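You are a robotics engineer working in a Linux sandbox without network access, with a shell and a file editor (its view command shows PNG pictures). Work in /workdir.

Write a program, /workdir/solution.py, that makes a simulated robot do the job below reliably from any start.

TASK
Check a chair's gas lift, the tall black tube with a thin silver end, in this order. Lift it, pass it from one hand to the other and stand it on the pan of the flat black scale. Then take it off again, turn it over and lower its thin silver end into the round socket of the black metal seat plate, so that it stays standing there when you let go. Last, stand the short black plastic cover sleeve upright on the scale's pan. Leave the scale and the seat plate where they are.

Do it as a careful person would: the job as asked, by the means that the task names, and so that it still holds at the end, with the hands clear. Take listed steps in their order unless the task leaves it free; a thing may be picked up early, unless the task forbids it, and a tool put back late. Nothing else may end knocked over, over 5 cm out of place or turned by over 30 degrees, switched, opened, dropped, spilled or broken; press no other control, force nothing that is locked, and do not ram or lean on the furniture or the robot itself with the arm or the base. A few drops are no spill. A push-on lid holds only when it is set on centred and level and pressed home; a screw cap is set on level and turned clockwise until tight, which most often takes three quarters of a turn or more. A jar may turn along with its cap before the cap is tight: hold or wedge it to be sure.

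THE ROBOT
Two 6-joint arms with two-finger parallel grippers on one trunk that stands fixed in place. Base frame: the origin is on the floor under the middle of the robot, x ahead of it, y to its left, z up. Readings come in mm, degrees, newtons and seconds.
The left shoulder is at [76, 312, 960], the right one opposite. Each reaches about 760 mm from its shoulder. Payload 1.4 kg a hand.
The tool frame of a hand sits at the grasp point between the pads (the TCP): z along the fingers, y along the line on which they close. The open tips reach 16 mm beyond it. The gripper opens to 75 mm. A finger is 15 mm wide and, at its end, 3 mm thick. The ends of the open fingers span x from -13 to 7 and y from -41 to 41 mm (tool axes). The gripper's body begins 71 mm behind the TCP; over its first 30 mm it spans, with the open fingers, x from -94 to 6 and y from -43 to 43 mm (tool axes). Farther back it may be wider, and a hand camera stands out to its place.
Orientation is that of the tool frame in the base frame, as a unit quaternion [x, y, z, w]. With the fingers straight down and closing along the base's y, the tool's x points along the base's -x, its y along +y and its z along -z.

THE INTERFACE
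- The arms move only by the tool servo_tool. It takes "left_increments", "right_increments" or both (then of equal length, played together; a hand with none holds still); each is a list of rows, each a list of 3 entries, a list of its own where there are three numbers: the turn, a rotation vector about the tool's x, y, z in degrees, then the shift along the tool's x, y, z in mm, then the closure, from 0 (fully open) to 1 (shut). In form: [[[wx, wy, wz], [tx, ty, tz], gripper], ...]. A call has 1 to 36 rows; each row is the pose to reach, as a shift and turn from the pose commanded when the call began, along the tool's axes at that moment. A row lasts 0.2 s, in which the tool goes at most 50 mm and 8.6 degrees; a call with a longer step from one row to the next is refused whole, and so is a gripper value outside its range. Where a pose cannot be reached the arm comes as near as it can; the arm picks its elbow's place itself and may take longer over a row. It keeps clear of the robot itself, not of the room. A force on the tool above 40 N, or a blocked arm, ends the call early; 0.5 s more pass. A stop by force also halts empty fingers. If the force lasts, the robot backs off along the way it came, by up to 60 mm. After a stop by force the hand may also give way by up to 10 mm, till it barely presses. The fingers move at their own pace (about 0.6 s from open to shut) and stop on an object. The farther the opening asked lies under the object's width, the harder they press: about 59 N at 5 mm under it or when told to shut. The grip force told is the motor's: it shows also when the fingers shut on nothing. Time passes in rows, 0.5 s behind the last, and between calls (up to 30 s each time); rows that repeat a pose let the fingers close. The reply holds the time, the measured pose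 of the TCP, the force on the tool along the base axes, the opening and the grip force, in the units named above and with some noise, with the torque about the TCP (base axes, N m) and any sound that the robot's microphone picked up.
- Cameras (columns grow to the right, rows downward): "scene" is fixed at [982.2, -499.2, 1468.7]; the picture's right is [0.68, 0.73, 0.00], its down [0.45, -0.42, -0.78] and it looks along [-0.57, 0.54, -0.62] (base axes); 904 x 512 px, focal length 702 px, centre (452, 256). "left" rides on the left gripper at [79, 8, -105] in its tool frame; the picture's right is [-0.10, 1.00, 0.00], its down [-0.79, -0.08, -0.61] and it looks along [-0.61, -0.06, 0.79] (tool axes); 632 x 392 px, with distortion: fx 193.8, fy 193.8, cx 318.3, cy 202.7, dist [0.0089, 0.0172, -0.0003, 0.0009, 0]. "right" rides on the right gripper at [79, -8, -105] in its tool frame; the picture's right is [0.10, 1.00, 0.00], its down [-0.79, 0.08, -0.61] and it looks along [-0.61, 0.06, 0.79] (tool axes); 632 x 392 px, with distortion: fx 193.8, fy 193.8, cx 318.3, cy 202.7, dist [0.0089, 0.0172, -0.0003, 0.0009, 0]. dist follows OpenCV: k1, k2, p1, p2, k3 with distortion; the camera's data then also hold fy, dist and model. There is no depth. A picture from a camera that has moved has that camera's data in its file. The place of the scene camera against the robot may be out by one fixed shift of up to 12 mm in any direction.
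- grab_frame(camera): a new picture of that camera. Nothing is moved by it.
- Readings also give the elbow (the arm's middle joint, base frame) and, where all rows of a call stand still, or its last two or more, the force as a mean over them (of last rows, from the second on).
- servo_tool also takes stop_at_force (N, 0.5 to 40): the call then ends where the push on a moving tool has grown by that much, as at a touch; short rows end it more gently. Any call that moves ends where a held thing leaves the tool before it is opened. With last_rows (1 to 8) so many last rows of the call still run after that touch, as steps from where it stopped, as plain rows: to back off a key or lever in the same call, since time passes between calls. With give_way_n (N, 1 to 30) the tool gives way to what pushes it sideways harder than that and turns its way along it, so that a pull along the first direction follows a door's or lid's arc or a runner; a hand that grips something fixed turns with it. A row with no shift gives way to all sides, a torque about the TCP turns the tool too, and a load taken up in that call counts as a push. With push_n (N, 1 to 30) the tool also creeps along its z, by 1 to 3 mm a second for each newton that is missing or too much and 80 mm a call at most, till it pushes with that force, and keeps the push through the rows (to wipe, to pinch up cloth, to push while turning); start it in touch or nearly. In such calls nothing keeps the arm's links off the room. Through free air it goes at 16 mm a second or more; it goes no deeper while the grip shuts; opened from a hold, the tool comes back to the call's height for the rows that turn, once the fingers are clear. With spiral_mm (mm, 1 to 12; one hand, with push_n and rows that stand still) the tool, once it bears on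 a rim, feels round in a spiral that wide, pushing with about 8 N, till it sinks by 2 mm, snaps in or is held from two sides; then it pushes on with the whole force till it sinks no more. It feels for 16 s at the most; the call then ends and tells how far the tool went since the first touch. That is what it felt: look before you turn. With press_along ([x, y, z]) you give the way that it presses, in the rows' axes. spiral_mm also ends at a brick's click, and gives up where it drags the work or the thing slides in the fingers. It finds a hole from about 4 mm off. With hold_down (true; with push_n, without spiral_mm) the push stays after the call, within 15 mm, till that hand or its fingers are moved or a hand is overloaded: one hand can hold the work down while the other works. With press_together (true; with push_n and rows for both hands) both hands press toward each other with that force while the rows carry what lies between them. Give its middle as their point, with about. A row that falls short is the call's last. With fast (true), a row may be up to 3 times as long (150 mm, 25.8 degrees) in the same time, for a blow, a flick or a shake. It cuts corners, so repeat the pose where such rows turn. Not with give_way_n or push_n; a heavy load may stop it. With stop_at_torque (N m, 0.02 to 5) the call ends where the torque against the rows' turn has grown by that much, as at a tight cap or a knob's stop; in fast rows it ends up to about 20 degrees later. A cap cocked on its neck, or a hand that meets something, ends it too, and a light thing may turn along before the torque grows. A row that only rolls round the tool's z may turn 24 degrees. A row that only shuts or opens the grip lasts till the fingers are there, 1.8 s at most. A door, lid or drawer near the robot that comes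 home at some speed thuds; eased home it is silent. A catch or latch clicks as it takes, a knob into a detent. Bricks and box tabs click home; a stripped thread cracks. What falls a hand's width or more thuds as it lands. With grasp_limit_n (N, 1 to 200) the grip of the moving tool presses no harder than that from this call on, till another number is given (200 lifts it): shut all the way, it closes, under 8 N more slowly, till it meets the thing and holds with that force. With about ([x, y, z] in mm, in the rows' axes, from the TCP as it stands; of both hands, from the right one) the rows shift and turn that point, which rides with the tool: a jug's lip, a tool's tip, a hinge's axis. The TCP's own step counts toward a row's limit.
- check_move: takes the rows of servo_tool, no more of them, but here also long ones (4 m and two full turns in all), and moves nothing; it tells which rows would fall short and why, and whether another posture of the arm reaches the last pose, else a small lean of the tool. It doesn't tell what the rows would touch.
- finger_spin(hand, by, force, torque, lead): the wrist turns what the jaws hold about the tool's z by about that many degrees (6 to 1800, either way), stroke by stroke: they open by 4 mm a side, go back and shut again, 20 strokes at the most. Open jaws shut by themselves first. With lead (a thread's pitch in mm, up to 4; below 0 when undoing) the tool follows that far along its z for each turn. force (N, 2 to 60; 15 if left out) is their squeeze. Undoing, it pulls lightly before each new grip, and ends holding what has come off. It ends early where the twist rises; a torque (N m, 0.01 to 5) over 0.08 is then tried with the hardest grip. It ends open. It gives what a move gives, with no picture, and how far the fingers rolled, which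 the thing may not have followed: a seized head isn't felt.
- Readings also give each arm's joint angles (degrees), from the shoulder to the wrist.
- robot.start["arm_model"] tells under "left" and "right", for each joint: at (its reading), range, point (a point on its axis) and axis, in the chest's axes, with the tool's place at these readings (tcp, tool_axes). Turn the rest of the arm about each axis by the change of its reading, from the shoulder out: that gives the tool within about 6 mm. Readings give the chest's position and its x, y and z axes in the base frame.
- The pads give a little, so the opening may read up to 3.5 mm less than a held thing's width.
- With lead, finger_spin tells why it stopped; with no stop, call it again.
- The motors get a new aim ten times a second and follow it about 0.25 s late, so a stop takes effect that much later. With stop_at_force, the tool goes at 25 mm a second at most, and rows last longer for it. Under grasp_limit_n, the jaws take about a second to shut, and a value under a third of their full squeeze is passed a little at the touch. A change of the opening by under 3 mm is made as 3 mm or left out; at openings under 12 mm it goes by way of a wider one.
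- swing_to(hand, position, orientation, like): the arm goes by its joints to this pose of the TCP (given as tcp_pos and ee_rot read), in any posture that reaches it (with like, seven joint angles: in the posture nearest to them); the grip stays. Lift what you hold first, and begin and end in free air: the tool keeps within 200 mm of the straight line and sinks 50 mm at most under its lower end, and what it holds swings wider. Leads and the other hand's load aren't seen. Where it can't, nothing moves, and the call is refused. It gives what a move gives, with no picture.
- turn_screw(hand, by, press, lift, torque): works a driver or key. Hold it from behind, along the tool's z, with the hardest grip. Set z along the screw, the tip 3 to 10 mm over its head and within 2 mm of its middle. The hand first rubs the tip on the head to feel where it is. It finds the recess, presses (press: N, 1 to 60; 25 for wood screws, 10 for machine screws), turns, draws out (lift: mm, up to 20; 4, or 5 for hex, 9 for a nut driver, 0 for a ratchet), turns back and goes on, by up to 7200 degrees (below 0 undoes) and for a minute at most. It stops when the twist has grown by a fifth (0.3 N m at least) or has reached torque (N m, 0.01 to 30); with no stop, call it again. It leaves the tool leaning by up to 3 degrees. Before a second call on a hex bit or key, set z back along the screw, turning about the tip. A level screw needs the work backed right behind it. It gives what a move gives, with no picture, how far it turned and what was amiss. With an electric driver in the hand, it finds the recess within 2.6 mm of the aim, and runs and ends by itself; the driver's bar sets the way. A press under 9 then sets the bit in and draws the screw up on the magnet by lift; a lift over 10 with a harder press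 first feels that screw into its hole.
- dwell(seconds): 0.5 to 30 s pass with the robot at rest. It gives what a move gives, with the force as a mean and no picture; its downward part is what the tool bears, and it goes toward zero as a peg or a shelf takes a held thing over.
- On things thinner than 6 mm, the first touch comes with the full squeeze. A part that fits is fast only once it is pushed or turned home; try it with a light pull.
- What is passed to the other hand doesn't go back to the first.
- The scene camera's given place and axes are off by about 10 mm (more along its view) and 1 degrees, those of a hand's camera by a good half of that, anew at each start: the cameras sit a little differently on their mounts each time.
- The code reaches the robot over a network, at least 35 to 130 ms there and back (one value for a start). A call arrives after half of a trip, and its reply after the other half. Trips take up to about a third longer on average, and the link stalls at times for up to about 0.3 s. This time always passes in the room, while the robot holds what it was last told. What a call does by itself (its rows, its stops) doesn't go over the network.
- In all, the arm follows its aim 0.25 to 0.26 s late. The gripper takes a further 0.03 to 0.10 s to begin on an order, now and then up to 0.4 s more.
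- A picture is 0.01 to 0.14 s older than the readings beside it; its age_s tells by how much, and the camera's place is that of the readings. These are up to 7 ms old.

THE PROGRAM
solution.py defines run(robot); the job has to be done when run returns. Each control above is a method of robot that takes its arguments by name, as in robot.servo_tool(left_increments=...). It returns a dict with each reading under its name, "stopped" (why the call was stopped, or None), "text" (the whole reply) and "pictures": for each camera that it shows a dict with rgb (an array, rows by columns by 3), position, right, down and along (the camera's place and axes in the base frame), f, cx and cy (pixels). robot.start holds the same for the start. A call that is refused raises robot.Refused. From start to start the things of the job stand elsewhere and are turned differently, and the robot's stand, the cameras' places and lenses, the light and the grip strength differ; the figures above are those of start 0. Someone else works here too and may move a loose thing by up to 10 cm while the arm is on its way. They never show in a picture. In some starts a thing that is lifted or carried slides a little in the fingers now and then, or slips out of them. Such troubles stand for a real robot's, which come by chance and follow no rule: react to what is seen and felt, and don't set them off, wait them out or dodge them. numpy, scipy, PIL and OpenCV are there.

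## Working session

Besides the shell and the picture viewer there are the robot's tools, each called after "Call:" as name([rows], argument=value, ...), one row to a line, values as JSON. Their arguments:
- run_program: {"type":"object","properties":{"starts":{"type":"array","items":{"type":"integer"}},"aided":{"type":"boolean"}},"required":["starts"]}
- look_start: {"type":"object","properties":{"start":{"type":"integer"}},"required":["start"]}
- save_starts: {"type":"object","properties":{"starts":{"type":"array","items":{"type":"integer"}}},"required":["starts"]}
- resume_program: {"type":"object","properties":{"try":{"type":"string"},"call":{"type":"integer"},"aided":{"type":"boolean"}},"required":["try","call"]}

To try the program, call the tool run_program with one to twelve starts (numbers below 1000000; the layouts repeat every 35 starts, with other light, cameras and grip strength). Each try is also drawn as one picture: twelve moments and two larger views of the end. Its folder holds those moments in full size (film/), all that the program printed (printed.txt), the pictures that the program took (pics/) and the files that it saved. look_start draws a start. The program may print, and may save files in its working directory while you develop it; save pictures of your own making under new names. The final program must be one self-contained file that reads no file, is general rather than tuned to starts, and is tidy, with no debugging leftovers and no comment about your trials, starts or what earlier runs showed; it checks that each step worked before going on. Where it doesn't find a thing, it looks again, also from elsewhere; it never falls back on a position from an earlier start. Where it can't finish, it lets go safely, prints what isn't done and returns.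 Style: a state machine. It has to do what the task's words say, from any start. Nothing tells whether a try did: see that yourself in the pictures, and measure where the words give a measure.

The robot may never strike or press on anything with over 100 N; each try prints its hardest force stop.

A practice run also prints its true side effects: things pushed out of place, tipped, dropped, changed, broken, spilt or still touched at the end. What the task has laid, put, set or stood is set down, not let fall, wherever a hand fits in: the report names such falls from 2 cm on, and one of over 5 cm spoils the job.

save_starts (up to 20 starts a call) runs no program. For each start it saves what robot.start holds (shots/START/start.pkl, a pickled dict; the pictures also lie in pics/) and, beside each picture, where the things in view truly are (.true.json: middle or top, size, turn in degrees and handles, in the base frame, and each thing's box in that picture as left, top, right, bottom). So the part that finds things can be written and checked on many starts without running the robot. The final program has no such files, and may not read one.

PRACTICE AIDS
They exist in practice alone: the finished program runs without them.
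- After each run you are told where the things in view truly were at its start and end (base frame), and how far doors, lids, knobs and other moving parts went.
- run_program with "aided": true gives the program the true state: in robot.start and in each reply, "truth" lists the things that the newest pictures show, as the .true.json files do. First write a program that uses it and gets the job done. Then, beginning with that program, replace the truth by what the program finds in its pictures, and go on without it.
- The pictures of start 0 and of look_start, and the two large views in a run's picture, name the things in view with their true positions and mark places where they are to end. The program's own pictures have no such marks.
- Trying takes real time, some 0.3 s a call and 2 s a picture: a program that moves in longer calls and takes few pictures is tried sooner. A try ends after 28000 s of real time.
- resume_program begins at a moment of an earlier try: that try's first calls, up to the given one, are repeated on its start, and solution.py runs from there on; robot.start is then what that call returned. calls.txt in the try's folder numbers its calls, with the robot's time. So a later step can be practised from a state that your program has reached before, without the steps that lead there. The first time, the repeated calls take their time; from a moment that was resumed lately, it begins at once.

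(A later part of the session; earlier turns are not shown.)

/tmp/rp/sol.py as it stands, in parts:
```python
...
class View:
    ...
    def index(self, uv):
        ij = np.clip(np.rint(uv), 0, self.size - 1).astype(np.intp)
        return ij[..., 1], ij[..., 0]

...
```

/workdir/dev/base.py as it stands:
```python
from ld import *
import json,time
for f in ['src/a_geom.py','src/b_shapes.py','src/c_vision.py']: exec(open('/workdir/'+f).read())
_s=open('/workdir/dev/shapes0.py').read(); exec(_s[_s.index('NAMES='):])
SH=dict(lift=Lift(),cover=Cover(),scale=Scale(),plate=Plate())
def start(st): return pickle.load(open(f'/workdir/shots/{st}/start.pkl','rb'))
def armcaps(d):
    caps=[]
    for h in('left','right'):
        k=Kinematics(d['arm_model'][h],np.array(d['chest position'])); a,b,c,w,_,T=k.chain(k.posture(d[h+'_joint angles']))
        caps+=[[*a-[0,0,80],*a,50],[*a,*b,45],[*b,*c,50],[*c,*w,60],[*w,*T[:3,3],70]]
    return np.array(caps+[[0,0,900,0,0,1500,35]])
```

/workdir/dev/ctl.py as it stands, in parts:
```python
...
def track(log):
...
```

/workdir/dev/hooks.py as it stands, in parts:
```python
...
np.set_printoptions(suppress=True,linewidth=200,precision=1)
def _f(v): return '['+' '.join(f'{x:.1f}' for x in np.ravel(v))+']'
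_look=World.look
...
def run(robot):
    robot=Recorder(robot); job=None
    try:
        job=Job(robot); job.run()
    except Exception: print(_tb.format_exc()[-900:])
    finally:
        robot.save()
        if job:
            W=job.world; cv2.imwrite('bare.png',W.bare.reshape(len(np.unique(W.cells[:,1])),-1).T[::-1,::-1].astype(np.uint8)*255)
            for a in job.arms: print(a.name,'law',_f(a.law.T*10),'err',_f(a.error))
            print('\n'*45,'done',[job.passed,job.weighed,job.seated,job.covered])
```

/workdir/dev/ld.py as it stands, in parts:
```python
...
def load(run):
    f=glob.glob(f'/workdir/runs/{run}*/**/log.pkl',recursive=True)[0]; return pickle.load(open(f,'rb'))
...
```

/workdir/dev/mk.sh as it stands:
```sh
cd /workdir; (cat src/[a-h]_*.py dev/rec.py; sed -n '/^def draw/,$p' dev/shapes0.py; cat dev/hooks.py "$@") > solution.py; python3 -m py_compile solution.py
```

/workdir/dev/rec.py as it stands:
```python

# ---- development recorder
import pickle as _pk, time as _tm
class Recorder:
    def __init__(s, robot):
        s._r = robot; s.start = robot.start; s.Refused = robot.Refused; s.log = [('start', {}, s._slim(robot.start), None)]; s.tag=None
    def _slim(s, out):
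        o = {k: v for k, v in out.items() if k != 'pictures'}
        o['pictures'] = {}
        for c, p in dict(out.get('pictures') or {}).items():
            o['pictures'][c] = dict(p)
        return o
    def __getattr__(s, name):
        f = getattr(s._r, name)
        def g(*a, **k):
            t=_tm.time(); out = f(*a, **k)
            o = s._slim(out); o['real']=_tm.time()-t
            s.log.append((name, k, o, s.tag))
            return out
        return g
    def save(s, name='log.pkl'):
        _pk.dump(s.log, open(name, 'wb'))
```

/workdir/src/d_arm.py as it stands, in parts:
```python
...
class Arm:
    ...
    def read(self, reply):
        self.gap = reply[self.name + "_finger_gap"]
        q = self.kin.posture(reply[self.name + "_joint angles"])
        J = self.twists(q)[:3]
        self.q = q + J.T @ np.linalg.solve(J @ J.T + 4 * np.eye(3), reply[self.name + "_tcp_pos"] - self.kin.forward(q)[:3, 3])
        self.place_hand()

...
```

View /workdir/runs/008_start5/film.png

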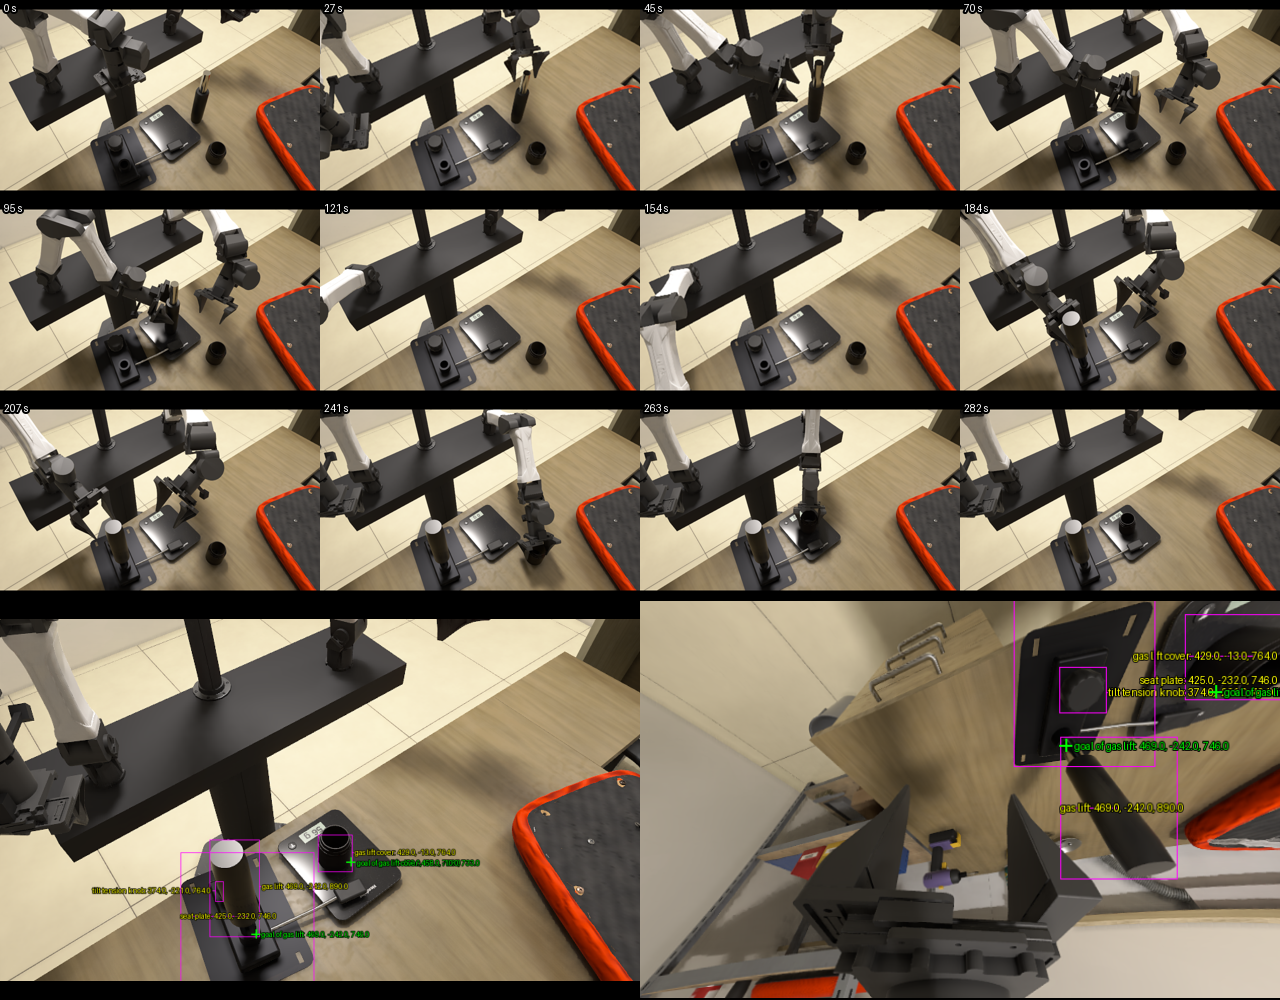

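```bash
cd /workdir; grep -v '^$' runs/008_start5/printed.txt | sed -n '/STATE weigh/,/STATE fetch/p' | cut -c1-210 | sed 's/ co:[^ ]*//; s/ sc:[^ ]*//'
```

```text
STATE weigh 48 t 60.2
  49 go left [-18.7 46.0 -29.4 46.0 -32.4 49.6] [-0.1 1.4 -3.1][-0.3 -0.0 -0.0]
  50 go right [37.0 18.7 42.9 -43.0 0.3 -2.5] [-2.3 0.4 0.9][0.1 -0.4 0.0]
  L53 srl se:87(369)/0(0)/74(195) ga:79(90)/57(90)/63(121) | [445.2 -8.5 924.0] tilt 0.6 err [0.2 -0.5 -0.0] 1 s 129.7 dip 18.0 dep -0.4 0.7s
  54 line right [1.7 0.9 -0.3][0.1 0.2 0.1]
  L57 srl se:87(369)/89(24)/74(193) ga:71(83)/60(92)/43(126) | [443.9 -10.0 890.9] tilt 0.2 err [-0.1 -1.0 0.9] 0 s 128.8 dip 18.2 dep -0.4 0.7s
  58 shake right [-0.6 0.4 0.1][0.1 0.1 -0.0]
  59 line right [-3.6 0.3 0.3][-0.2 -0.0 0.1]
  61 shake right [0.0 -0.1 -0.1][-0.3 -0.0 -0.0]
  L64 srl se:87(370)/59(42)/73(192) ga:66(85)/61(90)/52(131) | [446.0 -9.4 877.1] tilt 0.2 err [-0.0 -1.4 -0.9] 0 s 130.2 dip 18.2 dep -0.3 0.7s
  65 grip right 0.0 74.7
  66 line right [-0.8 0.7 -0.7][-0.3 -0.5 0.2]
  L69 srl se:88(367)/56(49)/76(193) ga:79(104)/65(169)/63(167) | [445.4 -8.3 878.0] tilt 0.0 err [-0.6 -0.3 0.0] 0 0.6s
  L73 slr se:88(368)/76(194)/54(46) ga:79(105)/65(167)/66(168) | [445.4 -8.3 878.0] tilt 0.0 err [-0.6 -0.3 0.0] 0 0.6s
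STATE take_off 73 t 90.2
  hold right 14.8 [-1.9 0.0 128.6]
  73 go right [35.7 13.9 60.2 -54.9 2.2 -1.9] [-4.6 0.3 -0.8][0.1 -0.5 -0.1]
  L75 sr se:88(371)/54(46) ga:80(105)/65(169) | [445.4 -8.3 878.0] tilt 0.0 err [-0.6 -0.3 0.0] 0 0.3s
  76 line right [-1.9 -0.7 0.2][-0.0 -0.1 -0.2]
  L78 sr se:88(371)/53(51) ga:68(97)/67(178) | [445.3 -8.3 878.0] tilt 0.0 err [-0.7 -0.3 0.0] 0 0.3s
  79 line right [-1.8 -1.0 0.3][-0.1 -0.2 -0.3]
  L81 sr se:87(371)/58(42) ga:69(90)/63(157) | [445.3 -8.5 878.0] tilt 0.0 err [-0.7 -0.5 0.0] 0 0.3s
  82 grip right 1.0 49.5
  84 line right [4.8 -1.1 0.5][0.1 -0.0 0.0]
  L86 sr se:87(371)/0(0) ga:82(95)/67(91) | [445.7 -9.5 945.6] tilt 0.4 err [0.7 -1.5 1.6] 0 s 127.4 dip 17.8 dep -1.2 0.5s
  87 go left [25.0 -5.0 5.0 80.0 0.0 0.0] [1.1 0.4 3.0][-0.2 0.4 0.5]
STATE lay_down 87 t 107.2
  89 go right [-45.7 64.3 -33.7 62.5 14.6 79.7] [2.9 0.9 -8.2][-0.1 -0.0 -0.2]
  L91 sr se:90(371)/0(0) ga:0(0)/95(95) | [445.6 -598.0 791.4] tilt 91.5 err [-0.4 6.0 6.4] 89 s 129.5 dip 16.3 dep -2.9 0.3s
  92 line right [0.6 1.4 -1.9][-0.3 0.5 -0.0]
  L94 sr se:90(372)/0(0) ga:0(0)/94(99) | [444.4 -600.7 755.1] tilt 90.1 err [-0.6 5.3 5.1] 88 s 129.0 dip 16.6 dep -3.6 0.3s
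  95 shake right [0.3 0.2 0.8][-0.2 0.2 -0.1]
  96 line right [2.7 2.1 -9.6][-0.5 0.5 -0.1]
  98 shake right [-0.7 -0.2 0.0][-0.0 0.0 0.1]
  L100 sr se:90(371)/0(0) ga:0(0)/92(98) | [443.8 -599.6 744.1] tilt 91.6 err [-1.2 5.4 4.1] 90 s 129.1 dip 15.8 dep -3.3 0.2s
  101 grip right 0.0 74.4
  102 line right [-1.1 -1.7 4.2][0.4 0.0 0.4]
  L104 sr se:90(371)/0(0) ga:0(0)/94(168) | [443.4 -600.3 739.7] tilt 90.2 err [-2.6 5.7 -0.3] 90 0.2s
STATE regrasp 104 t 134.3
  hold right 9.5 [-1.9 -0.0 111.4]
  105 go right [-20.0 59.6 -29.1 59.5 -19.9 -72.6] [1.2 -1.6 -1.9][0.3 0.3 0.0]
  L107 sr se:90(369)/92(122) ga:0(0)/82(186) | [449.8 -604.6 736.9] tilt 90.6 err [3.8 1.4 -3.1] 90 0.3s
  108 line right [-1.3 -3.4 -1.6][0.3 -0.5 0.2]
  L110 sr se:90(371)/97(79) ga:0(0)/81(170) | [449.4 -605.0 737.0] tilt 90.6 err [3.4 1.0 -3.0] 90 0.3s
  111 line right [-0.6 3.1 1.1][-0.3 -0.0 -0.2]
  L113 sr se:90(371)/99(53) ga:0(0)/60(148) | [448.9 -605.5 737.4] tilt 90.5 err [2.9 0.5 -2.6] 90 0.3s
  114 shake right [0.0 3.8 2.8][-0.6 0.2 -0.4]
  115 shake right [-0.1 -0.1 -1.4][0.2 0.0 0.1]
  116 grip right 1.0 49.5
  118 line right [-1.7 2.9 5.5][-1.0 0.3 -0.3]
  L120 sr se:90(372)/94(123) ga:0(0)/82(89) | [444.3 -608.3 791.8] tilt 91.2 err [-0.7 -2.3 -2.2] 90 s 107.5 dip -19.2 dep -2.5 0.3s
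STATE insert 120 t 158.1
  121 go left [-31.2 46.6 -40.5 39.1 -45.8 37.8] [-2.5 1.7 -1.0][-0.1 -0.3 0.2]
  123 go right [8.8 -12.1 46.0 -13.2 -1.8 -1.2] [-0.5 0.8 -2.5][-0.4 -0.1 -0.0]
  L126 slr se:89(330)/93(116)/0(0) ga:31(106)/96(89)/78(84) | [459.4 -243.5 971.3] tilt 178.2 err [-0.6 0.5 -2.7] 178 s 108.9 dip -17.8 dep -0.3 tip [-12.7 -1.2 111.4]
  127 line right [0.2 -0.5 -0.0][0.3 0.3 0.3]
  L130 slr se:87(299)/92(112)/0(0) ga:32(102)/92(114)/77(81) | [467.3 -243.2 930.6] tilt 179.6 err [-0.7 -0.2 -0.4] 179 s 109.8 dip -17.7 dep -0.5 tip [-0.8 -1.8 70.6]
  131 shake right [2.7 -0.9 -0.4][0.3 0.0 0.0]
  132 shake right [0.4 -0.3 0.0][-0.1 -0.0 -0.2]
  L135 slr se:86(298)/92(109)/0(0) ga:35(103)/94(119)/77(82) | [467.3 -242.5 928.3] tilt 179.8 err [-0.7 -0.5 -0.7] 180 s 109.8 dip -17.7 dep -0.5 tip [-0.3 -0.8 68.3]
  136 shake right [-3.5 -0.8 -0.7][0.2 -0.2 0.1]
  L139 slr se:87(277)/94(89)/0(0) ga:36(96)/92(116)/80(80) | [468.2 -242.0 913.5] tilt 179.9 err [-0.8 -1.0 -0.5] 180 s 108.8 dip -17.5 dep -0.4 tip [0.6 -0.0 53.5] 0.
  140 shake right [-2.3 -0.3 0.1][0.2 -0.3 -0.3]
  L143 slr se:85(276)/94(88)/0(0) ga:38(94)/88(116)/78(85) | [468.6 -242.4 890.5] tilt 179.7 err [-0.4 -0.4 -0.5] 180 s 108.7 dip -17.0 dep -0.6 tip [-0.2 -0.7 30.5] 
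  145 shake right [0.3 -1.0 0.1][0.1 0.1 0.1]
  L148 slr se:84(276)/94(93)/0(0) ga:39(91)/87(113)/76(85) | [468.5 -242.3 889.8] tilt 179.6 err [-0.5 -0.3 -0.2] 180 s 108.7 dip -17.3 dep -0.7 tip [-0.4 -0.8 29.8] 
  149 grip right 0.0 75.0
  150 line right [-6.2 0.4 0.6][0.1 -1.3 0.1]
  find gas lift 0.34 [419.6 -291.5 715.0][0.0 0.0 1.0]
  L153 slr se:87(279)/94(92)/0(0) ga:41(124)/88(134)/92(192) | [468.5 -242.8 891.0] tilt 180.0 err [-0.5 -0.8 1.0] 180 tip [-0.2 -0.2 31.0] 0.5s
STATE fetch_cover 153 t 206.5
```

```bash
cd /workdir; python3 - <<'E'
s=open('dev/hooks.py').read()
s=s.replace("def _f(v)","""import builtins as _bi
_dbg=[]
def print(*a): _dbg.append(' '.join(map(str,a)))
def _f(v)""",1)
s=s.replace("""            print('\\n'*45,'done',[job.passed,job.weighed,job.seated,job.covered])""","""            print('done',[job.passed,job.weighed,job.seated,job.covered])
        open('dbg.txt','w').write('\\n'.join(_dbg)+'\\n')
        _bi.print('\\n'.join(l[:160] for l in _dbg if not l.startswith((' ','STATE','left law','right law')))[-600:])""")
s=s.replace("print(_tb.format_exc()[-900:])","print('  '+_tb.format_exc()); print('EXC',_tb.format_exc().splitlines()[-1])")
open('dev/hooks.py','w').write(s)
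E
sh dev/mk.sh
```

```text
(no output)
```

Call:
run_program(starts=[3,6,11,15,27,13], aided=true)

```text
start 3: the program ran to its end; ended at 25 s after 20 calls; force stops 0; side effects: none; picture: runs/009_start3/film.png
truly, at the start (base frame, mm): gas lift middle [360.0, 245.0, 860.0], turned -178.0 degrees; parts scale pan top [414.0, 90.0, 733.0], turned -90.0 degrees; gas lift socket top [397.0, -220.0, 746.0], turned -32.0 degrees; gas lift cover middle [610.0, 151.0, 746.0], turned -88.0 degrees; parts scale tare button middle [310.0, 35.0, 734.0], slid to -0.0 (shut 0.0, open 2.0); tilt tension knob middle [449.0, -138.0, 764.0], turned to 0.0 degrees (shut 0.0, open 720.0); seat plate middle [421.0, -182.0, 746.0], turned -32.0 degrees; parts scale middle [396.0, 90.0, 724.0], turned -90.0 degrees; height lever middle [550.0, -317.0, 746.0], turned to -0.0 degrees (shut 0.0, open 6.0)
truly, at the end (base frame, mm): gas lift middle [357.0, 246.0, 860.0], turned -177.0 degrees; parts scale pan top [414.0, 90.0, 733.0], turned -90.0 degrees; gas lift socket top [397.0, -220.0, 746.0], turned -32.0 degrees; gas lift cover middle [610.0, 151.0, 746.0], turned -88.0 degrees; height lever middle [550.0, -317.0, 746.0], turned to -0.0 degrees (shut 0.0, open 6.0); seat plate middle [421.0, -182.0, 746.0], turned -32.0 degrees; parts scale middle [396.0, 90.0, 724.0], turned -90.0 degrees; tilt tension knob middle [449.0, -138.0, 764.0], turned to 0.0 degrees (shut 0.0, open 720.0); inner sleeve of the cover middle [610.0, 151.0, 762.0], slid to -0.0 (shut 0.0, open 46.0); middle sleeve of the cover middle [610.0, 151.0, 754.0], slid to -0.0 (shut 0.0, open 46.0); parts scale tare button middle [310.0, 35.0, 734.0], slid to -0.0 (shut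 0.0, open 2.0)
truly, parts that move: parts scale tare button slides from 0 (shut) to 2 (open) mm: -0 at the start, -0 to -0 on the way, -0 at the end; tilt tension knob turns from 0 (shut) to 720 (open) degrees: 0 at the start, 0 to 0 on the way, 0 at the end; height lever turns from 0 (shut) to 6 (open) degrees: -0 at the start, -0 to -0 on the way, -0 at the end; inner sleeve of the cover slides from 0 (shut) to 46 (open) mm: -0 at the start, -0 to -0 on the way, -0 at the end; middle sleeve of the cover slides from 0 (shut) to 46 (open) mm: -0 at the start, -0 to -0 on the way, -0 at the end
EXC <run_path>.Trouble: stopped in row 6 (left hand): the held thing left the tool; the commanded pose is now the measured one
done [False, False, False, False]

start 6: the program ran to its end; ended at 309 s after 203 calls; force stops 0; side effects: gas lift cover was let fall 3 cm into its place; picture: runs/009_start6/film.png
truly, at the start (base frame, mm): gas lift middle [443.0, 257.0, 860.0], turned 24.0 degrees; parts scale pan top [493.0, 40.0, 733.0], turned -90.0 degrees; gas lift socket top [431.0, -276.0, 746.0], turned -80.0 degrees; gas lift cover middle [761.0, 47.0, 746.0], turned 56.0 degrees; parts scale tare button middle [389.0, -15.0, 734.0], slid to -0.0 (shut 0.0, open 2.0); parts scale middle [475.0, 40.0, 724.0], turned -90.0 degrees; seat plate middle [475.0, -268.0, 746.0], turned -80.0 degrees; tilt tension knob middle [526.0, -259.0, 764.0], turned to 0.0 degrees (shut 0.0, open 720.0)
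truly, at the end (base frame, mm): gas lift middle [431.0, -276.0, 890.0], turned 76.0 degrees; parts scale pan top [493.0, 40.0, 733.0], turned -90.0 degrees; gas lift socket top [431.0, -276.0, 746.0], turned -80.0 degrees; gas lift cover middle [514.0, 10.0, 764.0], turned 28.0 degrees; parts scale middle [475.0, 40.0, 724.0], turned -90.0 degrees; inner sleeve of the cover middle [514.0, 10.0, 780.0], slid to -0.0 (shut 0.0, open 46.0); middle sleeve of the cover middle [514.0, 10.0, 772.0], slid to -0.0 (shut 0.0, open 46.0); parts scale tare button middle [389.0, -15.0, 734.0], slid to -0.0 (shut 0.0, open 2.0); height lever middle [464.0, -454.0, 746.0], turned to -0.0 degrees (shut 0.0, open 6.0); tilt tension knob middle [526.0, -259.0, 764.0], turned to 0.0 degrees (shut 0.0, open 720.0); seat plate middle [475.0, -268.0, 746.0], turned -80.0 degrees; short screw middle [822.0, 324.0, 790.0], turned -105.0 degrees
truly, parts that move: parts scale tare button slides from 0 (shut) to 2 (open) mm: -0 at the start, -0 to -0 on the way, -0 at the end; tilt tension knob turns from 0 (shut) to 720 (open) degrees: 0 at the start, 0 to 0 on the way, 0 at the end; height lever turns from 0 (shut) to 6 (open) degrees: -0 at the start, -0 to -0 on the way, -0 at the end; inner sleeve of the cover slides from 0 (shut) to 46 (open) mm: -0 at the start, -0 to -0 on the way, -0 at the end; middle sleeve of the cover slides from 0 (shut) to 46 (open) mm: -0 at the start, -0 to -0 on the way, -0 at the end; driver trigger slides from 0 (shut) to 7 (open) mm: -0 at the start, -0 to -0 on the way, -0 at the end; pack release turns from 0 (shut) to 12 (open) degrees: -0 at the start, -0 to -0 on the way, -0 at the end
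EXC <run_path>.Trouble: the cover sleeve has been moved
done [True, True, True, False]

start 11: the program ran to its end; ended at 142 s after 105 calls; force stops 0; side effects: none; picture: runs/009_start11/film.png
truly, at the start (base frame, mm): gas lift middle [411.0, 218.0, 860.0], turned -108.0 degrees; parts scale pan top [493.0, 40.0, 733.0], turned -90.0 degrees; gas lift socket top [415.0, -256.0, 746.0], turned -16.0 degrees; gas lift cover middle [730.0, -67.0, 746.0], turned 85.0 degrees; tilt tension knob middle [443.0, -163.0, 764.0], turned to 0.0 degrees (shut 0.0, open 720.0); seat plate middle [428.0, -213.0, 746.0], turned -16.0 degrees; parts scale tare button middle [389.0, -15.0, 734.0], slid to -0.0 (shut 0.0, open 2.0); parts scale middle [475.0, 40.0, 724.0], turned -90.0 degrees; height lever middle [589.0, -307.0, 746.0], turned to -0.0 degrees (shut 0.0, open 6.0)
truly, at the end (base frame, mm): gas lift middle [474.0, -564.0, 740.0], turned -30.0 degrees; parts scale pan top [493.0, 40.0, 733.0], turned -90.0 degrees; gas lift socket top [415.0, -256.0, 746.0], turned -16.0 degrees; gas lift cover middle [730.0, -67.0, 746.0], turned 85.0 degrees; height lever middle [589.0, -307.0, 746.0], turned to -0.0 degrees (shut 0.0, open 6.0); pack release middle [770.0, -602.0, 754.0], turned to -0.0 degrees (shut 0.0, open 12.0); cordless driver middle [770.0, -658.0, 831.0], turned -90.0 degrees; seat plate middle [428.0, -213.0, 746.0], turned -16.0 degrees; battery pack middle [770.0, -656.0, 737.0], turned -90.0 degrees; tilt tension knob middle [443.0, -163.0, 764.0], turned to 0.0 degrees (shut 0.0, open 720.0)
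truly, parts that move: tilt tension knob turns from 0 (shut) to 720 (open) degrees: 0 at the start, 0 to 0 on the way, 0 at the end; parts scale tare button slides from 0 (shut) to 2 (open) mm: -0 at the start, -0 to -0 on the way, -0 at the end; height lever turns from 0 (shut) to 6 (open) degrees: -0 at the start, -0 to -0 on the way, -0 at the end; inner sleeve of the cover slides from 0 (shut) to 46 (open) mm: -0 at the start, -0 to -0 on the way, -0 at the end; middle sleeve of the cover slides from 0 (shut) to 46 (open) mm: -0 at the start, -0 to -0 on the way, -0 at the end; pack release turns from 0 (shut) to 12 (open) degrees: -0 at the start, -0 to -0 on the way, -0 at the end
EXC <run_path>.Trouble: the gas lift isn't seen where it should be
done [True, True, False, False]

start 15: the program ran to its end; ended at 382 s after 251 calls; force stops 0; side effects: gas lift is still touched; picture: runs/009_start15/film.png
truly, at the start (base frame, mm): gas lift middle [330.0, 20.0, 860.0], turned -78.0 degrees; parts scale pan top [522.0, -15.0, 733.0], turned -45.0 degrees; gas lift socket top [774.0, -255.0, 746.0], turned 37.0 degrees; gas lift cover middle [705.0, 258.0, 746.0], turned 5.0 degrees; parts scale tare button middle [487.0, -128.0, 734.0], slid to -0.0 (shut 0.0, open 2.0); parts scale middle [509.0, -28.0, 724.0], turned -45.0 degrees; short screw middle [442.0, 462.0, 790.0], turned -60.0 degrees; short screw middle [553.0, 418.0, 790.0], turned -60.0 degrees
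truly, at the end (base frame, mm): gas lift middle [775.0, -253.0, 922.0], turned 138.0 degrees; parts scale pan top [522.0, -15.0, 733.0], turned -45.0 degrees; gas lift socket top [772.0, -255.0, 746.0], turned 37.0 degrees; gas lift cover middle [705.0, 258.0, 746.0], turned 5.0 degrees; tilt tension knob middle [714.0, -177.0, 764.0], turned to 0.0 degrees (shut 0.0, open 720.0); seat plate middle [745.0, -219.0, 746.0], turned 37.0 degrees; height lever middle [918.0, -147.0, 746.0], turned to -0.0 degrees (shut 0.0, open 6.0); inner sleeve of the cover middle [705.0, 258.0, 762.0], slid to -0.0 (shut 0.0, open 46.0); driver bit middle [1095.0, -147.0, 883.0], turned to -0.0 degrees (shut 0.0, open 360.0); middle sleeve of the cover middle [705.0, 258.0, 754.0], slid to -0.0 (shut 0.0, open 46.0); parts scale middle [509.0, -28.0, 724.0], turned -45.0 degrees; parts scale tare button middle [487.0, -128.0, 734.0], slid to -0.0 (shut 0.0, open 2.0); driver trigger middle [1147.0, -199.0, 842.0], slid to -0.0 (shut 0.0, open 7.0); cordless driver middle [1151.0, -203.0, 831.0], turned -45.0 degrees; pack release middle [1112.0, -163.0, 754.0], turned to -0.0 degrees (shut 0.0, open 12.0); short screw middle [553.0, 418.0, 790.0], turned -60.0 degrees
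truly, parts that move: parts scale tare button slides from 0 (shut) to 2 (open) mm: -0 at the start, -0 to -0 on the way, -0 at the end; tilt tension knob turns from 0 (shut) to 720 (open) degrees: 0 at the start, 0 to 0 on the way, 0 at the end; inner sleeve of the cover slides from 0 (shut) to 46 (open) mm: -0 at the start, -0 to -0 on the way, -0 at the end; middle sleeve of the cover slides from 0 (shut) to 46 (open) mm: -0 at the start, -0 to -0 on the way, -0 at the end; height lever turns from 0 (shut) to 6 (open) degrees: -0 at the start, -0 to -0 on the way, -0 at the end; pack release turns from 0 (shut) to 12 (open) degrees: -0 at the start, -0 to -0 on the way, -0 at the end; driver bit turns from 0 (shut) to 360 (open) degrees: -0 at the start, -0 to -0 on the way, -0 at the end; driver trigger slides from 0 (shut) to 7 (open) mm: -0 at the start, -0 to -0 on the way, -0 at the end
EXC <run_path>.Trouble: the rod doesn't find the socket
done [True, True, False, False]

start 27: the program ran to its end; ended at 77 s after 53 calls; force stops 0; side effects: gas lift is still touched; picture: runs/009_start27/film.png
truly, at the start (base frame, mm): gas lift middle [482.0, 298.0, 860.0], turned -26.0 degrees; parts scale pan top [421.0, 40.0, 733.0], turned -90.0 degrees; gas lift socket top [466.0, -278.0, 746.0], turned 84.0 degrees; gas lift cover middle [586.0, -2.0, 746.0], turned 146.0 degrees; parts scale tare button middle [317.0, -15.0, 734.0], slid to -0.0 (shut 0.0, open 2.0); tilt tension knob middle [369.0, -267.0, 764.0], turned to 0.0 degrees (shut 0.0, open 720.0); parts scale middle [403.0, 40.0, 724.0], turned -90.0 degrees; height lever middle [486.0, -98.0, 746.0], turned to -0.0 degrees (shut 0.0, open 6.0); seat plate middle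 [421.0, -273.0, 746.0], turned 84.0 degrees; inner sleeve of the cover middle [586.0, -2.0, 762.0], slid to -0.0 (shut 0.0, open 46.0); middle sleeve of the cover middle [586.0, -2.0, 754.0], slid to -0.0 (shut 0.0, open 46.0)
truly, at the end (base frame, mm): gas lift middle [438.0, 36.0, 920.0], turned -84.0 degrees; parts scale pan top [421.0, 40.0, 733.0], turned -90.0 degrees; gas lift socket top [466.0, -278.0, 746.0], turned 84.0 degrees; gas lift cover middle [586.0, -2.0, 746.0], turned 146.0 degrees; parts scale middle [403.0, 40.0, 724.0], turned -90.0 degrees; inner sleeve of the cover middle [586.0, -2.0, 762.0], slid to -0.0 (shut 0.0, open 46.0); middle sleeve of the cover middle [586.0, -2.0, 754.0], slid to -0.0 (shut 0.0, open 46.0); height lever middle [486.0, -98.0, 746.0], turned to -0.0 degrees (shut 0.0, open 6.0); parts scale tare button middle [317.0, -15.0, 734.0], slid to -0.0 (shut 0.0, open 2.0); tilt tension knob middle [369.0, -267.0, 764.0], turned to 0.0 degrees (shut 0.0, open 720.0); seat plate middle [421.0, -273.0, 746.0], turned 84.0 degrees; short screw middle [915.0, 378.0, 790.0], turned -105.0 degrees; chair seat middle [851.0, 465.0, 763.0], turned -105.0 degrees
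truly, parts that move: parts scale tare button slides from 0 (shut) to 2 (open) mm: -0 at the start, -0 to -0 on the way, -0 at the end; tilt tension knob turns from 0 (shut) to 720 (open) degrees: 0 at the start, 0 to 0 on the way, 0 at the end; height lever turns from 0 (shut) to 6 (open) degrees: -0 at the start, -0 to -0 on the way, -0 at the end; inner sleeve of the cover slides from 0 (shut) to 46 (open) mm: -0 at the start, -0 to -0 on the way, -0 at the end; middle sleeve of the cover slides from 0 (shut) to 46 (open) mm: -0 at the start, -0 to -0 on the way, -0 at the end
EXC <run_path>.Trouble: the cover sleeve has been moved
done [True, False, False, False]

start 13: the program ran to its end; ended at 365 s after 241 calls; force stops 0; side effects: gas lift is still touched; picture: runs/009_start13/film.png
truly, at the start (base frame, mm): gas lift middle [451.0, 172.0, 860.0], turned 151.0 degrees; parts scale pan top [540.0, 40.0, 733.0], turned -90.0 degrees; gas lift socket top [514.0, -145.0, 746.0], turned -90.0 degrees; gas lift cover middle [788.0, 121.0, 746.0], turned -48.0 degrees; parts scale tare button middle [436.0, -15.0, 734.0], slid to -0.0 (shut 0.0, open 2.0); parts scale middle [522.0, 40.0, 724.0], turned -90.0 degrees; seat plate middle [559.0, -145.0, 746.0], turned -90.0 degrees; tilt tension knob middle [611.0, -145.0, 764.0], turned to 0.0 degrees (shut 0.0, open 720.0); height lever middle [514.0, -326.0, 746.0], turned to -0.0 degrees (shut 0.0, open 6.0)
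truly, at the end (base frame, mm): gas lift middle [518.0, -142.0, 922.0], turned -85.0 degrees; parts scale pan top [540.0, 40.0, 733.0], turned -90.0 degrees; gas lift socket top [514.0, -145.0, 746.0], turned -90.0 degrees; gas lift cover middle [788.0, 121.0, 746.0], turned -48.0 degrees; tilt tension knob middle [611.0, -145.0, 764.0], turned to 0.0 degrees (shut 0.0, open 720.0); seat plate middle [559.0, -145.0, 746.0], turned -90.0 degrees; parts scale tare button middle [436.0, -15.0, 734.0], slid to -0.0 (shut 0.0, open 2.0); height lever middle [514.0, -326.0, 746.0], turned to -0.0 degrees (shut 0.0, open 6.0); parts scale middle [522.0, 40.0, 724.0], turned -90.0 degrees; inner sleeve of the cover middle [788.0, 121.0, 762.0], slid to -0.0 (shut 0.0, open 46.0); middle sleeve of the cover middle [788.0, 121.0, 754.0], slid to -0.0 (shut 0.0, open 46.0)
truly, parts that move: parts scale tare button slides from 0 (shut) to 2 (open) mm: -0 at the start, -0 to -0 on the way, -0 at the end; tilt tension knob turns from 0 (shut) to 720 (open) degrees: 0 at the start, 0 to 0 on the way, 0 at the end; height lever turns from 0 (shut) to 6 (open) degrees: -0 at the start, -0 to -0 on the way, -0 at the end; inner sleeve of the cover slides from 0 (shut) to 46 (open) mm: -0 at the start, -0 to -0 on the way, -0 at the end; middle sleeve of the cover slides from 0 (shut) to 46 (open) mm: -0 at the start, -0 to -0 on the way, -0 at the end; pack release turns from 0 (shut) to 12 (open) degrees: -0 at the start, -0 to -0 on the way, -0 at the end; driver trigger slides from 0 (shut) to 7 (open) mm: -0 at the start, -0 to -0 on the way, -0 at the end
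EXC <run_path>.Trouble: the rod doesn't find the socket
done [True, True, False, False]
```

```bash
cd /workdir; cat > dev/show.sh <<'E'
#!/bin/sh
# show.sh RUN FROM TO : debug lines
sed -n "/$2/,/$3/p" /workdir/runs/$1*/dbg.txt | grep -v '^$' | sed 's/ [0-9.]*s$//' | cut -c1-${W:-230}
E
chmod +x dev/show.sh; for r in 009_start13 009_start15; do dev/show.sh $r 'STATE insert' 'Traceback' | sed 's/ co:[^ ]*//; s/ sc:[^ ]*//' | head -${N:-27}; done
```

```text
STATE insert 117 t 164.0
  118 go left [-20.2 37.4 -26.7 34.5 -50.6 42.3] [0.1 2.7 1.2][-0.2 0.2 0.4]
  120 go right [18.4 4.3 34.1 -19.6 0.7 1.2] [0.8 0.3 0.2][0.0 0.1 0.1]
  L123 slr se:91(395)/93(122)/0(0) ga:52(90)/91(108)/73(78) | [510.7 -147.5 966.3] tilt 179.5 err [-0.3 -0.5 0.3] 179 s 114.4 dip -19.5 dep 3.3 tip [-4.0 -1.2 106.3]
  124 line right [-0.0 -0.8 -1.9][0.1 0.2 0.5]
  L127 slr se:92(382)/91(117)/0(0) ga:43(87)/94(106)/74(76) | [512.7 -146.5 929.8] tilt 179.6 err [-0.3 -0.5 -0.2] 179 s 114.3 dip -19.2 dep 3.0 tip [-2.0 -1.8 69.8]
  128 shake right [2.2 -0.3 -1.2][0.0 0.3 -0.1]
  129 shake right [-0.6 0.2 1.1][0.1 -0.1 0.0]
  L132 slr se:91(378)/91(113)/0(0) ga:46(88)/91(109)/74(76) | [515.0 -144.3 928.8] tilt 179.9 err [-1.0 -0.3 -0.2] 180 s 114.3 dip -19.2 dep 2.9 tip [1.3 0.7 68.8]
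  133 shake right [-3.2 -0.2 0.6][-0.2 -0.4 -0.1]
  134 shake right [-0.6 0.1 0.6][-0.1 -0.1 -0.2]
  L137 slr se:91(379)/92(112)/0(0) ga:45(87)/93(105)/72(76) | [514.4 -144.0 929.5] tilt 179.8 err [-0.6 -1.0 -0.5] 180 s 114.3 dip -19.1 dep 2.9 tip [0.8 1.0 69.5]
  138 shake right [-0.2 -0.5 -1.6][0.1 -0.1 0.0]
  139 shake right [3.1 -0.5 0.0][-0.1 0.3 0.2]
  L142 slr se:92(376)/90(114)/0(0) ga:42(91)/91(105)/75(76) | [513.4 -146.9 926.2] tilt 179.7 err [-0.6 0.1 0.2] 180 s 114.3 dip -19.2 dep 2.8 tip [-1.3 -1.5 66.2]
  143 shake right [-0.4 -0.8 -0.6][0.1 -0.0 0.3]
  144 shake right [-4.1 0.8 -1.0][0.1 -0.6 -0.2]
  145 shake right [-11.5 2.0 -1.1][-0.1 -1.6 0.1]
  L148 slr se:92(372)/92(93)/0(0) ga:42(89)/93(104)/71(76) | [516.7 -142.4 921.9] tilt 178.6 err [-0.3 -0.4 -0.1] 179 s 114.3 dip -18.9 dep 2.9 tip [6.1 4.5 61.9]
  149 line right [-2.1 0.7 1.9][-0.1 -0.4 0.2]
  L152 slr se:91(378)/88(112)/0(0) ga:44(92)/90(111)/73(76) | [515.5 -143.0 929.4] tilt 179.6 err [-0.5 0.0 0.4] 180 s 114.3 dip -18.9 dep 3.0 tip [2.1 3.1 69.4]
  153 shake right [-1.8 1.5 1.0][-0.2 -0.2 -0.1]
  154 shake right [0.7 -1.2 1.7][0.3 0.0 0.1]
  L157 slr se:91(377)/90(108)/0(0) ga:44(88)/90(108)/74(76) | [516.0 -146.7 928.0] tilt 180.0 err [-0.0 0.3 0.0] 180 s 114.3 dip -18.9 dep 3.0 tip [2.1 -1.5 68.0]
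  158 shake right [2.5 -0.7 -1.8][-0.0 0.4 -0.0]
  159 shake right [-1.8 0.3 -0.7][0.0 -0.1 0.1]
  L162 slr se:92(379)/89(107)/0(0) ga:43(85)/91(110)/74(76) | [513.7 -144.6 931.2] tilt 179.9 err [-0.3 -0.6 0.2] 180 s 114.3 dip -18.8 dep 3.1 tip [-0.0 0.8 71.2]
STATE insert 120 t 167.5
  121 go left [-16.1 48.8 -49.8 35.0 -32.3 21.3] [4.6 7.3 -16.6][-1.6 1.3 -1.8]
  123 go right [3.2 58.5 -49.9 9.2 0.8 -1.3] [-3.0 1.1 -0.8][0.0 -0.4 0.0]
  L126 slr se:98(273)/85(159)/0(0) ga:40(111)/93(54)/80(87) | [764.2 -258.6 966.0] tilt 175.9 err [-0.8 -1.6 -0.0] 176 s 103.7 dip -21.6 dep 3.8 tip [0.6 -1.8 106.3]
  127 line right [-2.4 -0.5 -1.6][0.0 0.0 0.2]
  L130 slr se:97(262)/83(156)/98(19) ga:60(103)/80(60)/80(91) | [771.9 -257.5 933.2] tilt 178.4 err [-0.1 -0.5 1.2] 179 s 101.8 dip -21.9 dep 4.1 tip [0.5 -5.0 73.2]
  131 shake right [10.2 0.5 4.2][0.0 0.3 -0.1]
  132 shake right [16.1 -0.8 5.2][0.0 1.3 0.1]
  L135 slr se:96(260)/87(147)/99(33) ga:60(106)/80(63)/80(89) | [772.3 -256.8 913.7] tilt 179.8 err [-0.7 -0.8 0.7] 180 s 101.8 dip -22.9 dep 3.9 tip [-0.5 -1.3 53.7]
  136 shake right [1.7 0.7 2.0][-0.2 -0.9 -0.0]
  137 shake right [0.7 0.7 0.9][0.0 -1.0 -0.1]
  L140 slr se:97(271)/86(150)/98(28) ga:62(103)/83(71)/79(89) | [766.2 -254.6 922.8] tilt 177.5 err [-0.8 -0.6 0.8] 177 s 101.6 dip -20.0 dep 4.2 tip [-13.0 0.6 63.0]
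  141 shake right [5.4 -0.7 8.6][-0.1 -0.8 0.3]
  142 shake right [6.2 -0.2 6.6][-0.2 0.3 -0.1]
  L145 slr se:97(267)/88(149)/97(17) ga:55(106)/59(68)/73(89) | [772.5 -256.4 922.3] tilt 176.7 err [-0.5 -1.4 0.3] 174 s 101.6 dip -17.3 dep 5.3 tip [-8.7 -0.3 62.6]
  146 shake right [5.1 0.3 5.2][-0.1 0.3 -0.1]
  147 shake right [6.4 -0.2 1.2][0.1 0.8 0.2]
  148 shake right [-11.4 0.1 -0.4][-0.0 -1.3 -0.0]
  L151 slr se:97(268)/85(156)/0(0) ga:64(106)/80(72)/80(87) | [775.9 -255.2 921.6] tilt 177.3 err [-1.1 -1.2 -0.4] 177 s 101.8 dip -13.2 dep 4.5 tip [-3.1 -2.0 61.8]
  152 line right [5.9 -0.7 3.2][-0.0 0.6 -0.4]
  L155 slr se:97(269)/84(151)/0(0) ga:64(113)/83(71)/78(87) | [773.8 -255.6 921.5] tilt 178.7 err [-1.2 -0.6 -0.5] 178 s 101.7 dip -12.8 dep 4.4 tip [-1.6 -1.7 61.6]
  156 shake right [7.0 0.6 2.1][0.1 0.6 -0.1]
  157 shake right [7.2 -1.8 -0.8][0.1 1.7 0.1]
  L160 slr se:98(269)/86(147)/0(0) ga:59(114)/83(70)/80(88) | [769.2 -258.0 922.1] tilt 178.2 err [-0.8 -1.0 0.1] 178 s 101.7 dip -12.8 dep 4.4 tip [-8.0 -2.2 62.2]
  161 shake right [5.3 -1.4 -2.8][0.2 1.3 0.1]
  162 shake right [-1.6 0.4 -0.3][-0.1 0.2 -0.0]
  L165 slr se:98(270)/82(159)/0(0) ga:59(105)/79(68)/57(87) | [769.4 -255.5 926.7] tilt 179.7 err [-0.6 -0.5 0.7] 179 s 100.6 dip -12.9 dep 6.5 tip [-3.8 -0.3 66.7]
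```

```bash
cd /workdir/dev; cat ctl.py | head -30; cat > t3.py <<'E'
from replay import *
log=load('009_start15')
for i in (121,131,132):
    t=log[i][2]['text']; print(i,t[:t.index('t:')] if 't:' in t else t[:300], log[i][2]['stopped'])
print(log[131][2]['text'][:900])
E
python3 t3.py
```

```text
from base import *
import sys
def track(log):
    s=log[0][2]; K={h:Kinematics(s['arm_model'][h],np.array(s['chest position'])) for h in('left','right')}
    rd=lambda o,h: pose(Rotation.from_quat(o[h+'_ee_rot']).as_matrix(),o[h+'_tcp_pos'])
    C={h:rd(s,h) for h in K}; out=[]
    for i,(n,k,o,t) in enumerate(log):
        if 'left_tcp_pos' not in o: continue
        mv={}
        for h in K:
            rows=k.get(h+'_increments')
            if rows: C[h]=C[h]@pose(rot(rows[-1][0]),rows[-1][1]); mv[h]=(len(rows),rows[-1][2])
            if rows and o.get('stopped'): C[h]=rd(o,h)
        out.append(dict(i=i,n=n,k=k,o=o,mv=mv,**{h:dict(C=C[h].copy(),T=rd(o,h),q=K[h].posture(o[h+'_joint angles']),qc=K[h].solve(C[h])[0],F=np.array(o[h+'_ft_force']),M=np.array(o[h+'_wrist_torque']),gap=o[h+'_finger_gap']) for h in K}))
    return K,out
def jac(k,q):
    sh,el,pi,ce,link,T=k.chain(q); ax=np.array([UP,link[:,1],link[:,1],link[:,1],link[:,2],T[:3,2]]); pt=np.array([k.foot,sh,el,pi,ce,ce])
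    return np.r_[np.cross(ax,T[:3,3]-pt).T/1000,ax.T]
if __name__=='__main__':
    np.set_printoptions(precision=1,suppress=True,linewidth=220,formatter={'float':lambda x:f'{x:5.1f}'})
    log=load(sys.argv[1]); K,out=track(log); h=sys.argv[2]
    for r in out[int(sys.argv[3]):int(sys.argv[4])]:
        a=r[h]; tau=jac(K[h],a['q']).T@np.r_[a['F'],a['M']]
        print(f"{r['i']:3d} {r['o']['t']:5.1f} {str(r['mv'].get(h,'')):9s}",a['q'],'c-q',a['qc']-a['q'],'dp',a['C'][:3,3]-a['T'][:3,3],'F',a['F'],'tau',' '.join(f'{x:5.2f}' for x in tau),int(a['gap']))
121  None
131  None
132  None
t: 194.0
left_tcp_pos: [635.5, 70.7, 1043.9]
left_ee_rot: [0.381, 0.775, -0.216, 0.455]
left_ft_force: [-4.1, 1.1, -1.6]
left_wrist_torque: [0.04, 0.04, 0.02]
left_finger_gap: 75.0
left_gripper_force: 0.0
left_joint angles: [14.9, 46.6, 0.0, 42.2, 36.3, 58.7, -20.8]
left_elbow: [265.0, 244.9, 1140.9]
right_tcp_pos: [781.2, -253.4, 956.9]
right_ee_rot: [-0.038, 0.831, 0.027, 0.554]
right_ft_force: [15.1, 0.2, -10.0]
right_wrist_torque: [0.01, -0.06, 0.03]
right_finger_gap: 49.1
right_gripper_force: 53.6
right_joint angles: [3.3, 71.4, 0.0, 21.8, 19.5, 88.0, -0.7]
right_elbow: [329.9, -285.2, 1044.1]
right joints allow a turn about the tool's z of: [110.0, -110.0]
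chest position: [0.3, -0.1, 960.1]
chest axes: [[1.0, 0.0, -0.0003], [0.0, 1.0, 0.0001], [0.0003, -0.0001, 1.0]]
```

```bash
cd /workdir/dev; cat > ctl2.py <<'E'
from ctl import *
np.set_printoptions(precision=1,suppress=True,linewidth=220,formatter={'float':lambda x:f'{x:5.1f}'})
log=load(sys.argv[1]); K,out=track(log); h=sys.argv[2]
for r in out:
    if int(sys.argv[3])<=r['i']<=int(sys.argv[4]) and h in r['mv']:
        a=r[h]; print(f"{r['i']:3d} {r['mv'][h][0]:2d}",a['q'],'c',a['qc'],'c-q',a['qc']-a['q'])
E
python3 ctl2.py 009_start15 left 100 125; python3 ctl2.py 009_start15 right 120 142;  python3 ctl2.py 009_start13 right 120 160
```

```text
121 26 [-14.9  46.5 -47.6  36.4 -31.3  20.8] c [-16.4  49.3 -50.8  35.2 -32.7  21.6] c-q [ -1.5   2.8  -3.2  -1.2  -1.4   0.8]
122 36 [ 21.7  57.7 -51.9  44.1 -18.3 -30.9] c [ 21.8  53.8 -54.8  38.1 -21.3 -31.9] c-q [  0.1  -3.9  -2.9  -6.0  -3.0  -1.0]
123 18 [  3.3  58.3 -49.8   8.9   0.7  -1.2] c [  3.1  53.5 -52.0  -3.6   1.3  -1.0] c-q [ -0.2  -4.8  -2.2 -12.5   0.6   0.2]
127  8 [  3.5  69.9 -67.8  19.5   0.6  -1.3] c [  3.6  66.0 -70.6   8.5   0.7  -1.5] c-q [  0.1  -3.9  -2.8 -11.0   0.1  -0.2]
131 13 [  3.3  71.4 -68.2  19.5   2.0  -0.7] c [  3.3  66.5 -72.1   9.9   2.3  -0.7] c-q [ -0.0  -4.9  -3.9  -9.6   0.3   0.0]
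132 13 [  3.1  72.4 -69.6  21.0   2.1  -0.6] c [  3.2  66.5 -70.8   9.9   2.4  -0.5] c-q [  0.1  -5.9  -1.2 -11.1   0.3   0.1]
136 13 [  3.2  70.0 -66.9  19.9   2.3  -0.5] c [  3.3  66.2 -69.9  11.6   2.3  -0.5] c-q [  0.1  -3.8  -3.0  -8.3   0.0   0.0]
137 13 [  3.3  69.5 -66.1  19.6   2.0  -0.5] c [  3.3  66.2 -69.1  11.6   2.2  -0.5] c-q [ -0.0  -3.3  -3.0  -8.0   0.2   0.0]
141 13 [  3.1  70.5 -65.0  14.1   2.2  -0.1] c [  3.2  66.9 -68.6   7.1   2.2  -0.4] c-q [  0.1  -3.6  -3.6  -7.0  -0.0  -0.3]
142 13 [  3.1  71.5 -68.0  17.3   2.2  -0.6] c [  3.2  66.2 -67.9   7.6   2.1  -0.6] c-q [  0.1  -5.3   0.1  -9.7  -0.1   0.0]
120  7 [ 18.5   4.3  34.1 -19.6   0.6   1.3] c [ 18.6   0.4  31.8 -31.1   0.3   1.0] c-q [  0.1  -3.9  -2.3 -11.5  -0.3  -0.3]
124  8 [ 18.5   9.0  38.4 -28.5   0.5   1.2] c [ 18.6   6.6  36.1 -40.4   0.6   0.7] c-q [  0.1  -2.4  -2.3 -11.9   0.1  -0.5]
128 13 [ 18.5   9.2  38.8 -29.3   0.7   1.1] c [ 18.5   6.1  35.6 -40.8   0.8   1.1] c-q [  0.0  -3.1  -3.2 -11.5   0.1   0.0]
129 13 [ 18.7   9.6  38.3 -29.5   0.5   1.3] c [ 18.5   6.2  35.3 -40.9   0.8   1.2] c-q [ -0.2  -3.4  -3.0 -11.4   0.3  -0.1]
133 13 [ 18.4   9.3  38.3 -29.6   1.0   1.2] c [ 18.4   6.0  35.5 -40.9   1.0   1.3] c-q [  0.0  -3.3  -2.8 -11.3  -0.0   0.1]
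134 13 [ 18.5   9.4  38.4 -29.6   0.8   1.2] c [ 18.5   6.0  35.7 -40.9   0.8   1.4] c-q [ -0.0  -3.4  -2.7 -11.3   0.0   0.2]
138 13 [ 18.3   8.9  39.0 -29.6   0.7   1.4] c [ 18.3   6.0  35.8 -40.9   0.8   1.5] c-q [  0.0  -2.9  -3.2 -11.3   0.1   0.1]
139 13 [ 18.2   9.5  38.9 -29.8   1.0   1.5] c [ 18.4   6.1  35.7 -40.9   0.8   1.5] c-q [  0.2  -3.4  -3.2 -11.1  -0.2   0.0]
143 13 [ 18.3   9.2  38.7 -29.6   0.9   1.6] c [ 18.5   6.0  35.6 -40.9   0.8   1.5] c-q [  0.2  -3.2  -3.1 -11.3  -0.1  -0.1]
144 13 [ 18.6   8.9  38.6 -29.7   0.6   1.3] c [ 18.6   6.1  35.5 -40.9   0.8   1.4] c-q [ -0.0  -2.8  -3.1 -11.2   0.2   0.1]
145 25 [ 18.7  11.2  40.3 -34.7   0.7   1.6] c [ 18.5   9.1  37.7 -45.6   0.9   1.4] c-q [ -0.2  -2.1  -2.6 -10.9   0.2  -0.2]
149  6 [ 18.6   9.8  38.6 -30.6   0.8   1.6] c [ 18.6   5.6  35.2 -41.0   0.8   1.3] c-q [ -0.0  -4.2  -3.4 -10.4  -0.0  -0.3]
153 13 [ 18.6   9.4  38.6 -30.2   0.8   1.3] c [ 18.5   6.2  35.9 -41.3   0.8   1.4] c-q [ -0.1  -3.2  -2.7 -11.1   0.0   0.1]
154 13 [ 18.3   9.8  38.7 -30.4   0.6   1.4] c [ 18.3   6.2  36.1 -41.2   0.8   1.4] c-q [  0.0  -3.6  -2.6 -10.8   0.2   0.0]
158 13 [ 18.4   9.1  39.4 -30.0   0.9   1.3] c [ 18.5   6.0  36.2 -41.1   0.9   1.4] c-q [  0.1  -3.1  -3.2 -11.1  -0.0   0.1]
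159 13 [ 18.6   9.1  38.8 -30.0   0.7   1.5] c [ 18.5   6.1  36.0 -41.2   0.8   1.4] c-q [ -0.1  -3.0  -2.8 -11.2   0.1  -0.1]
```

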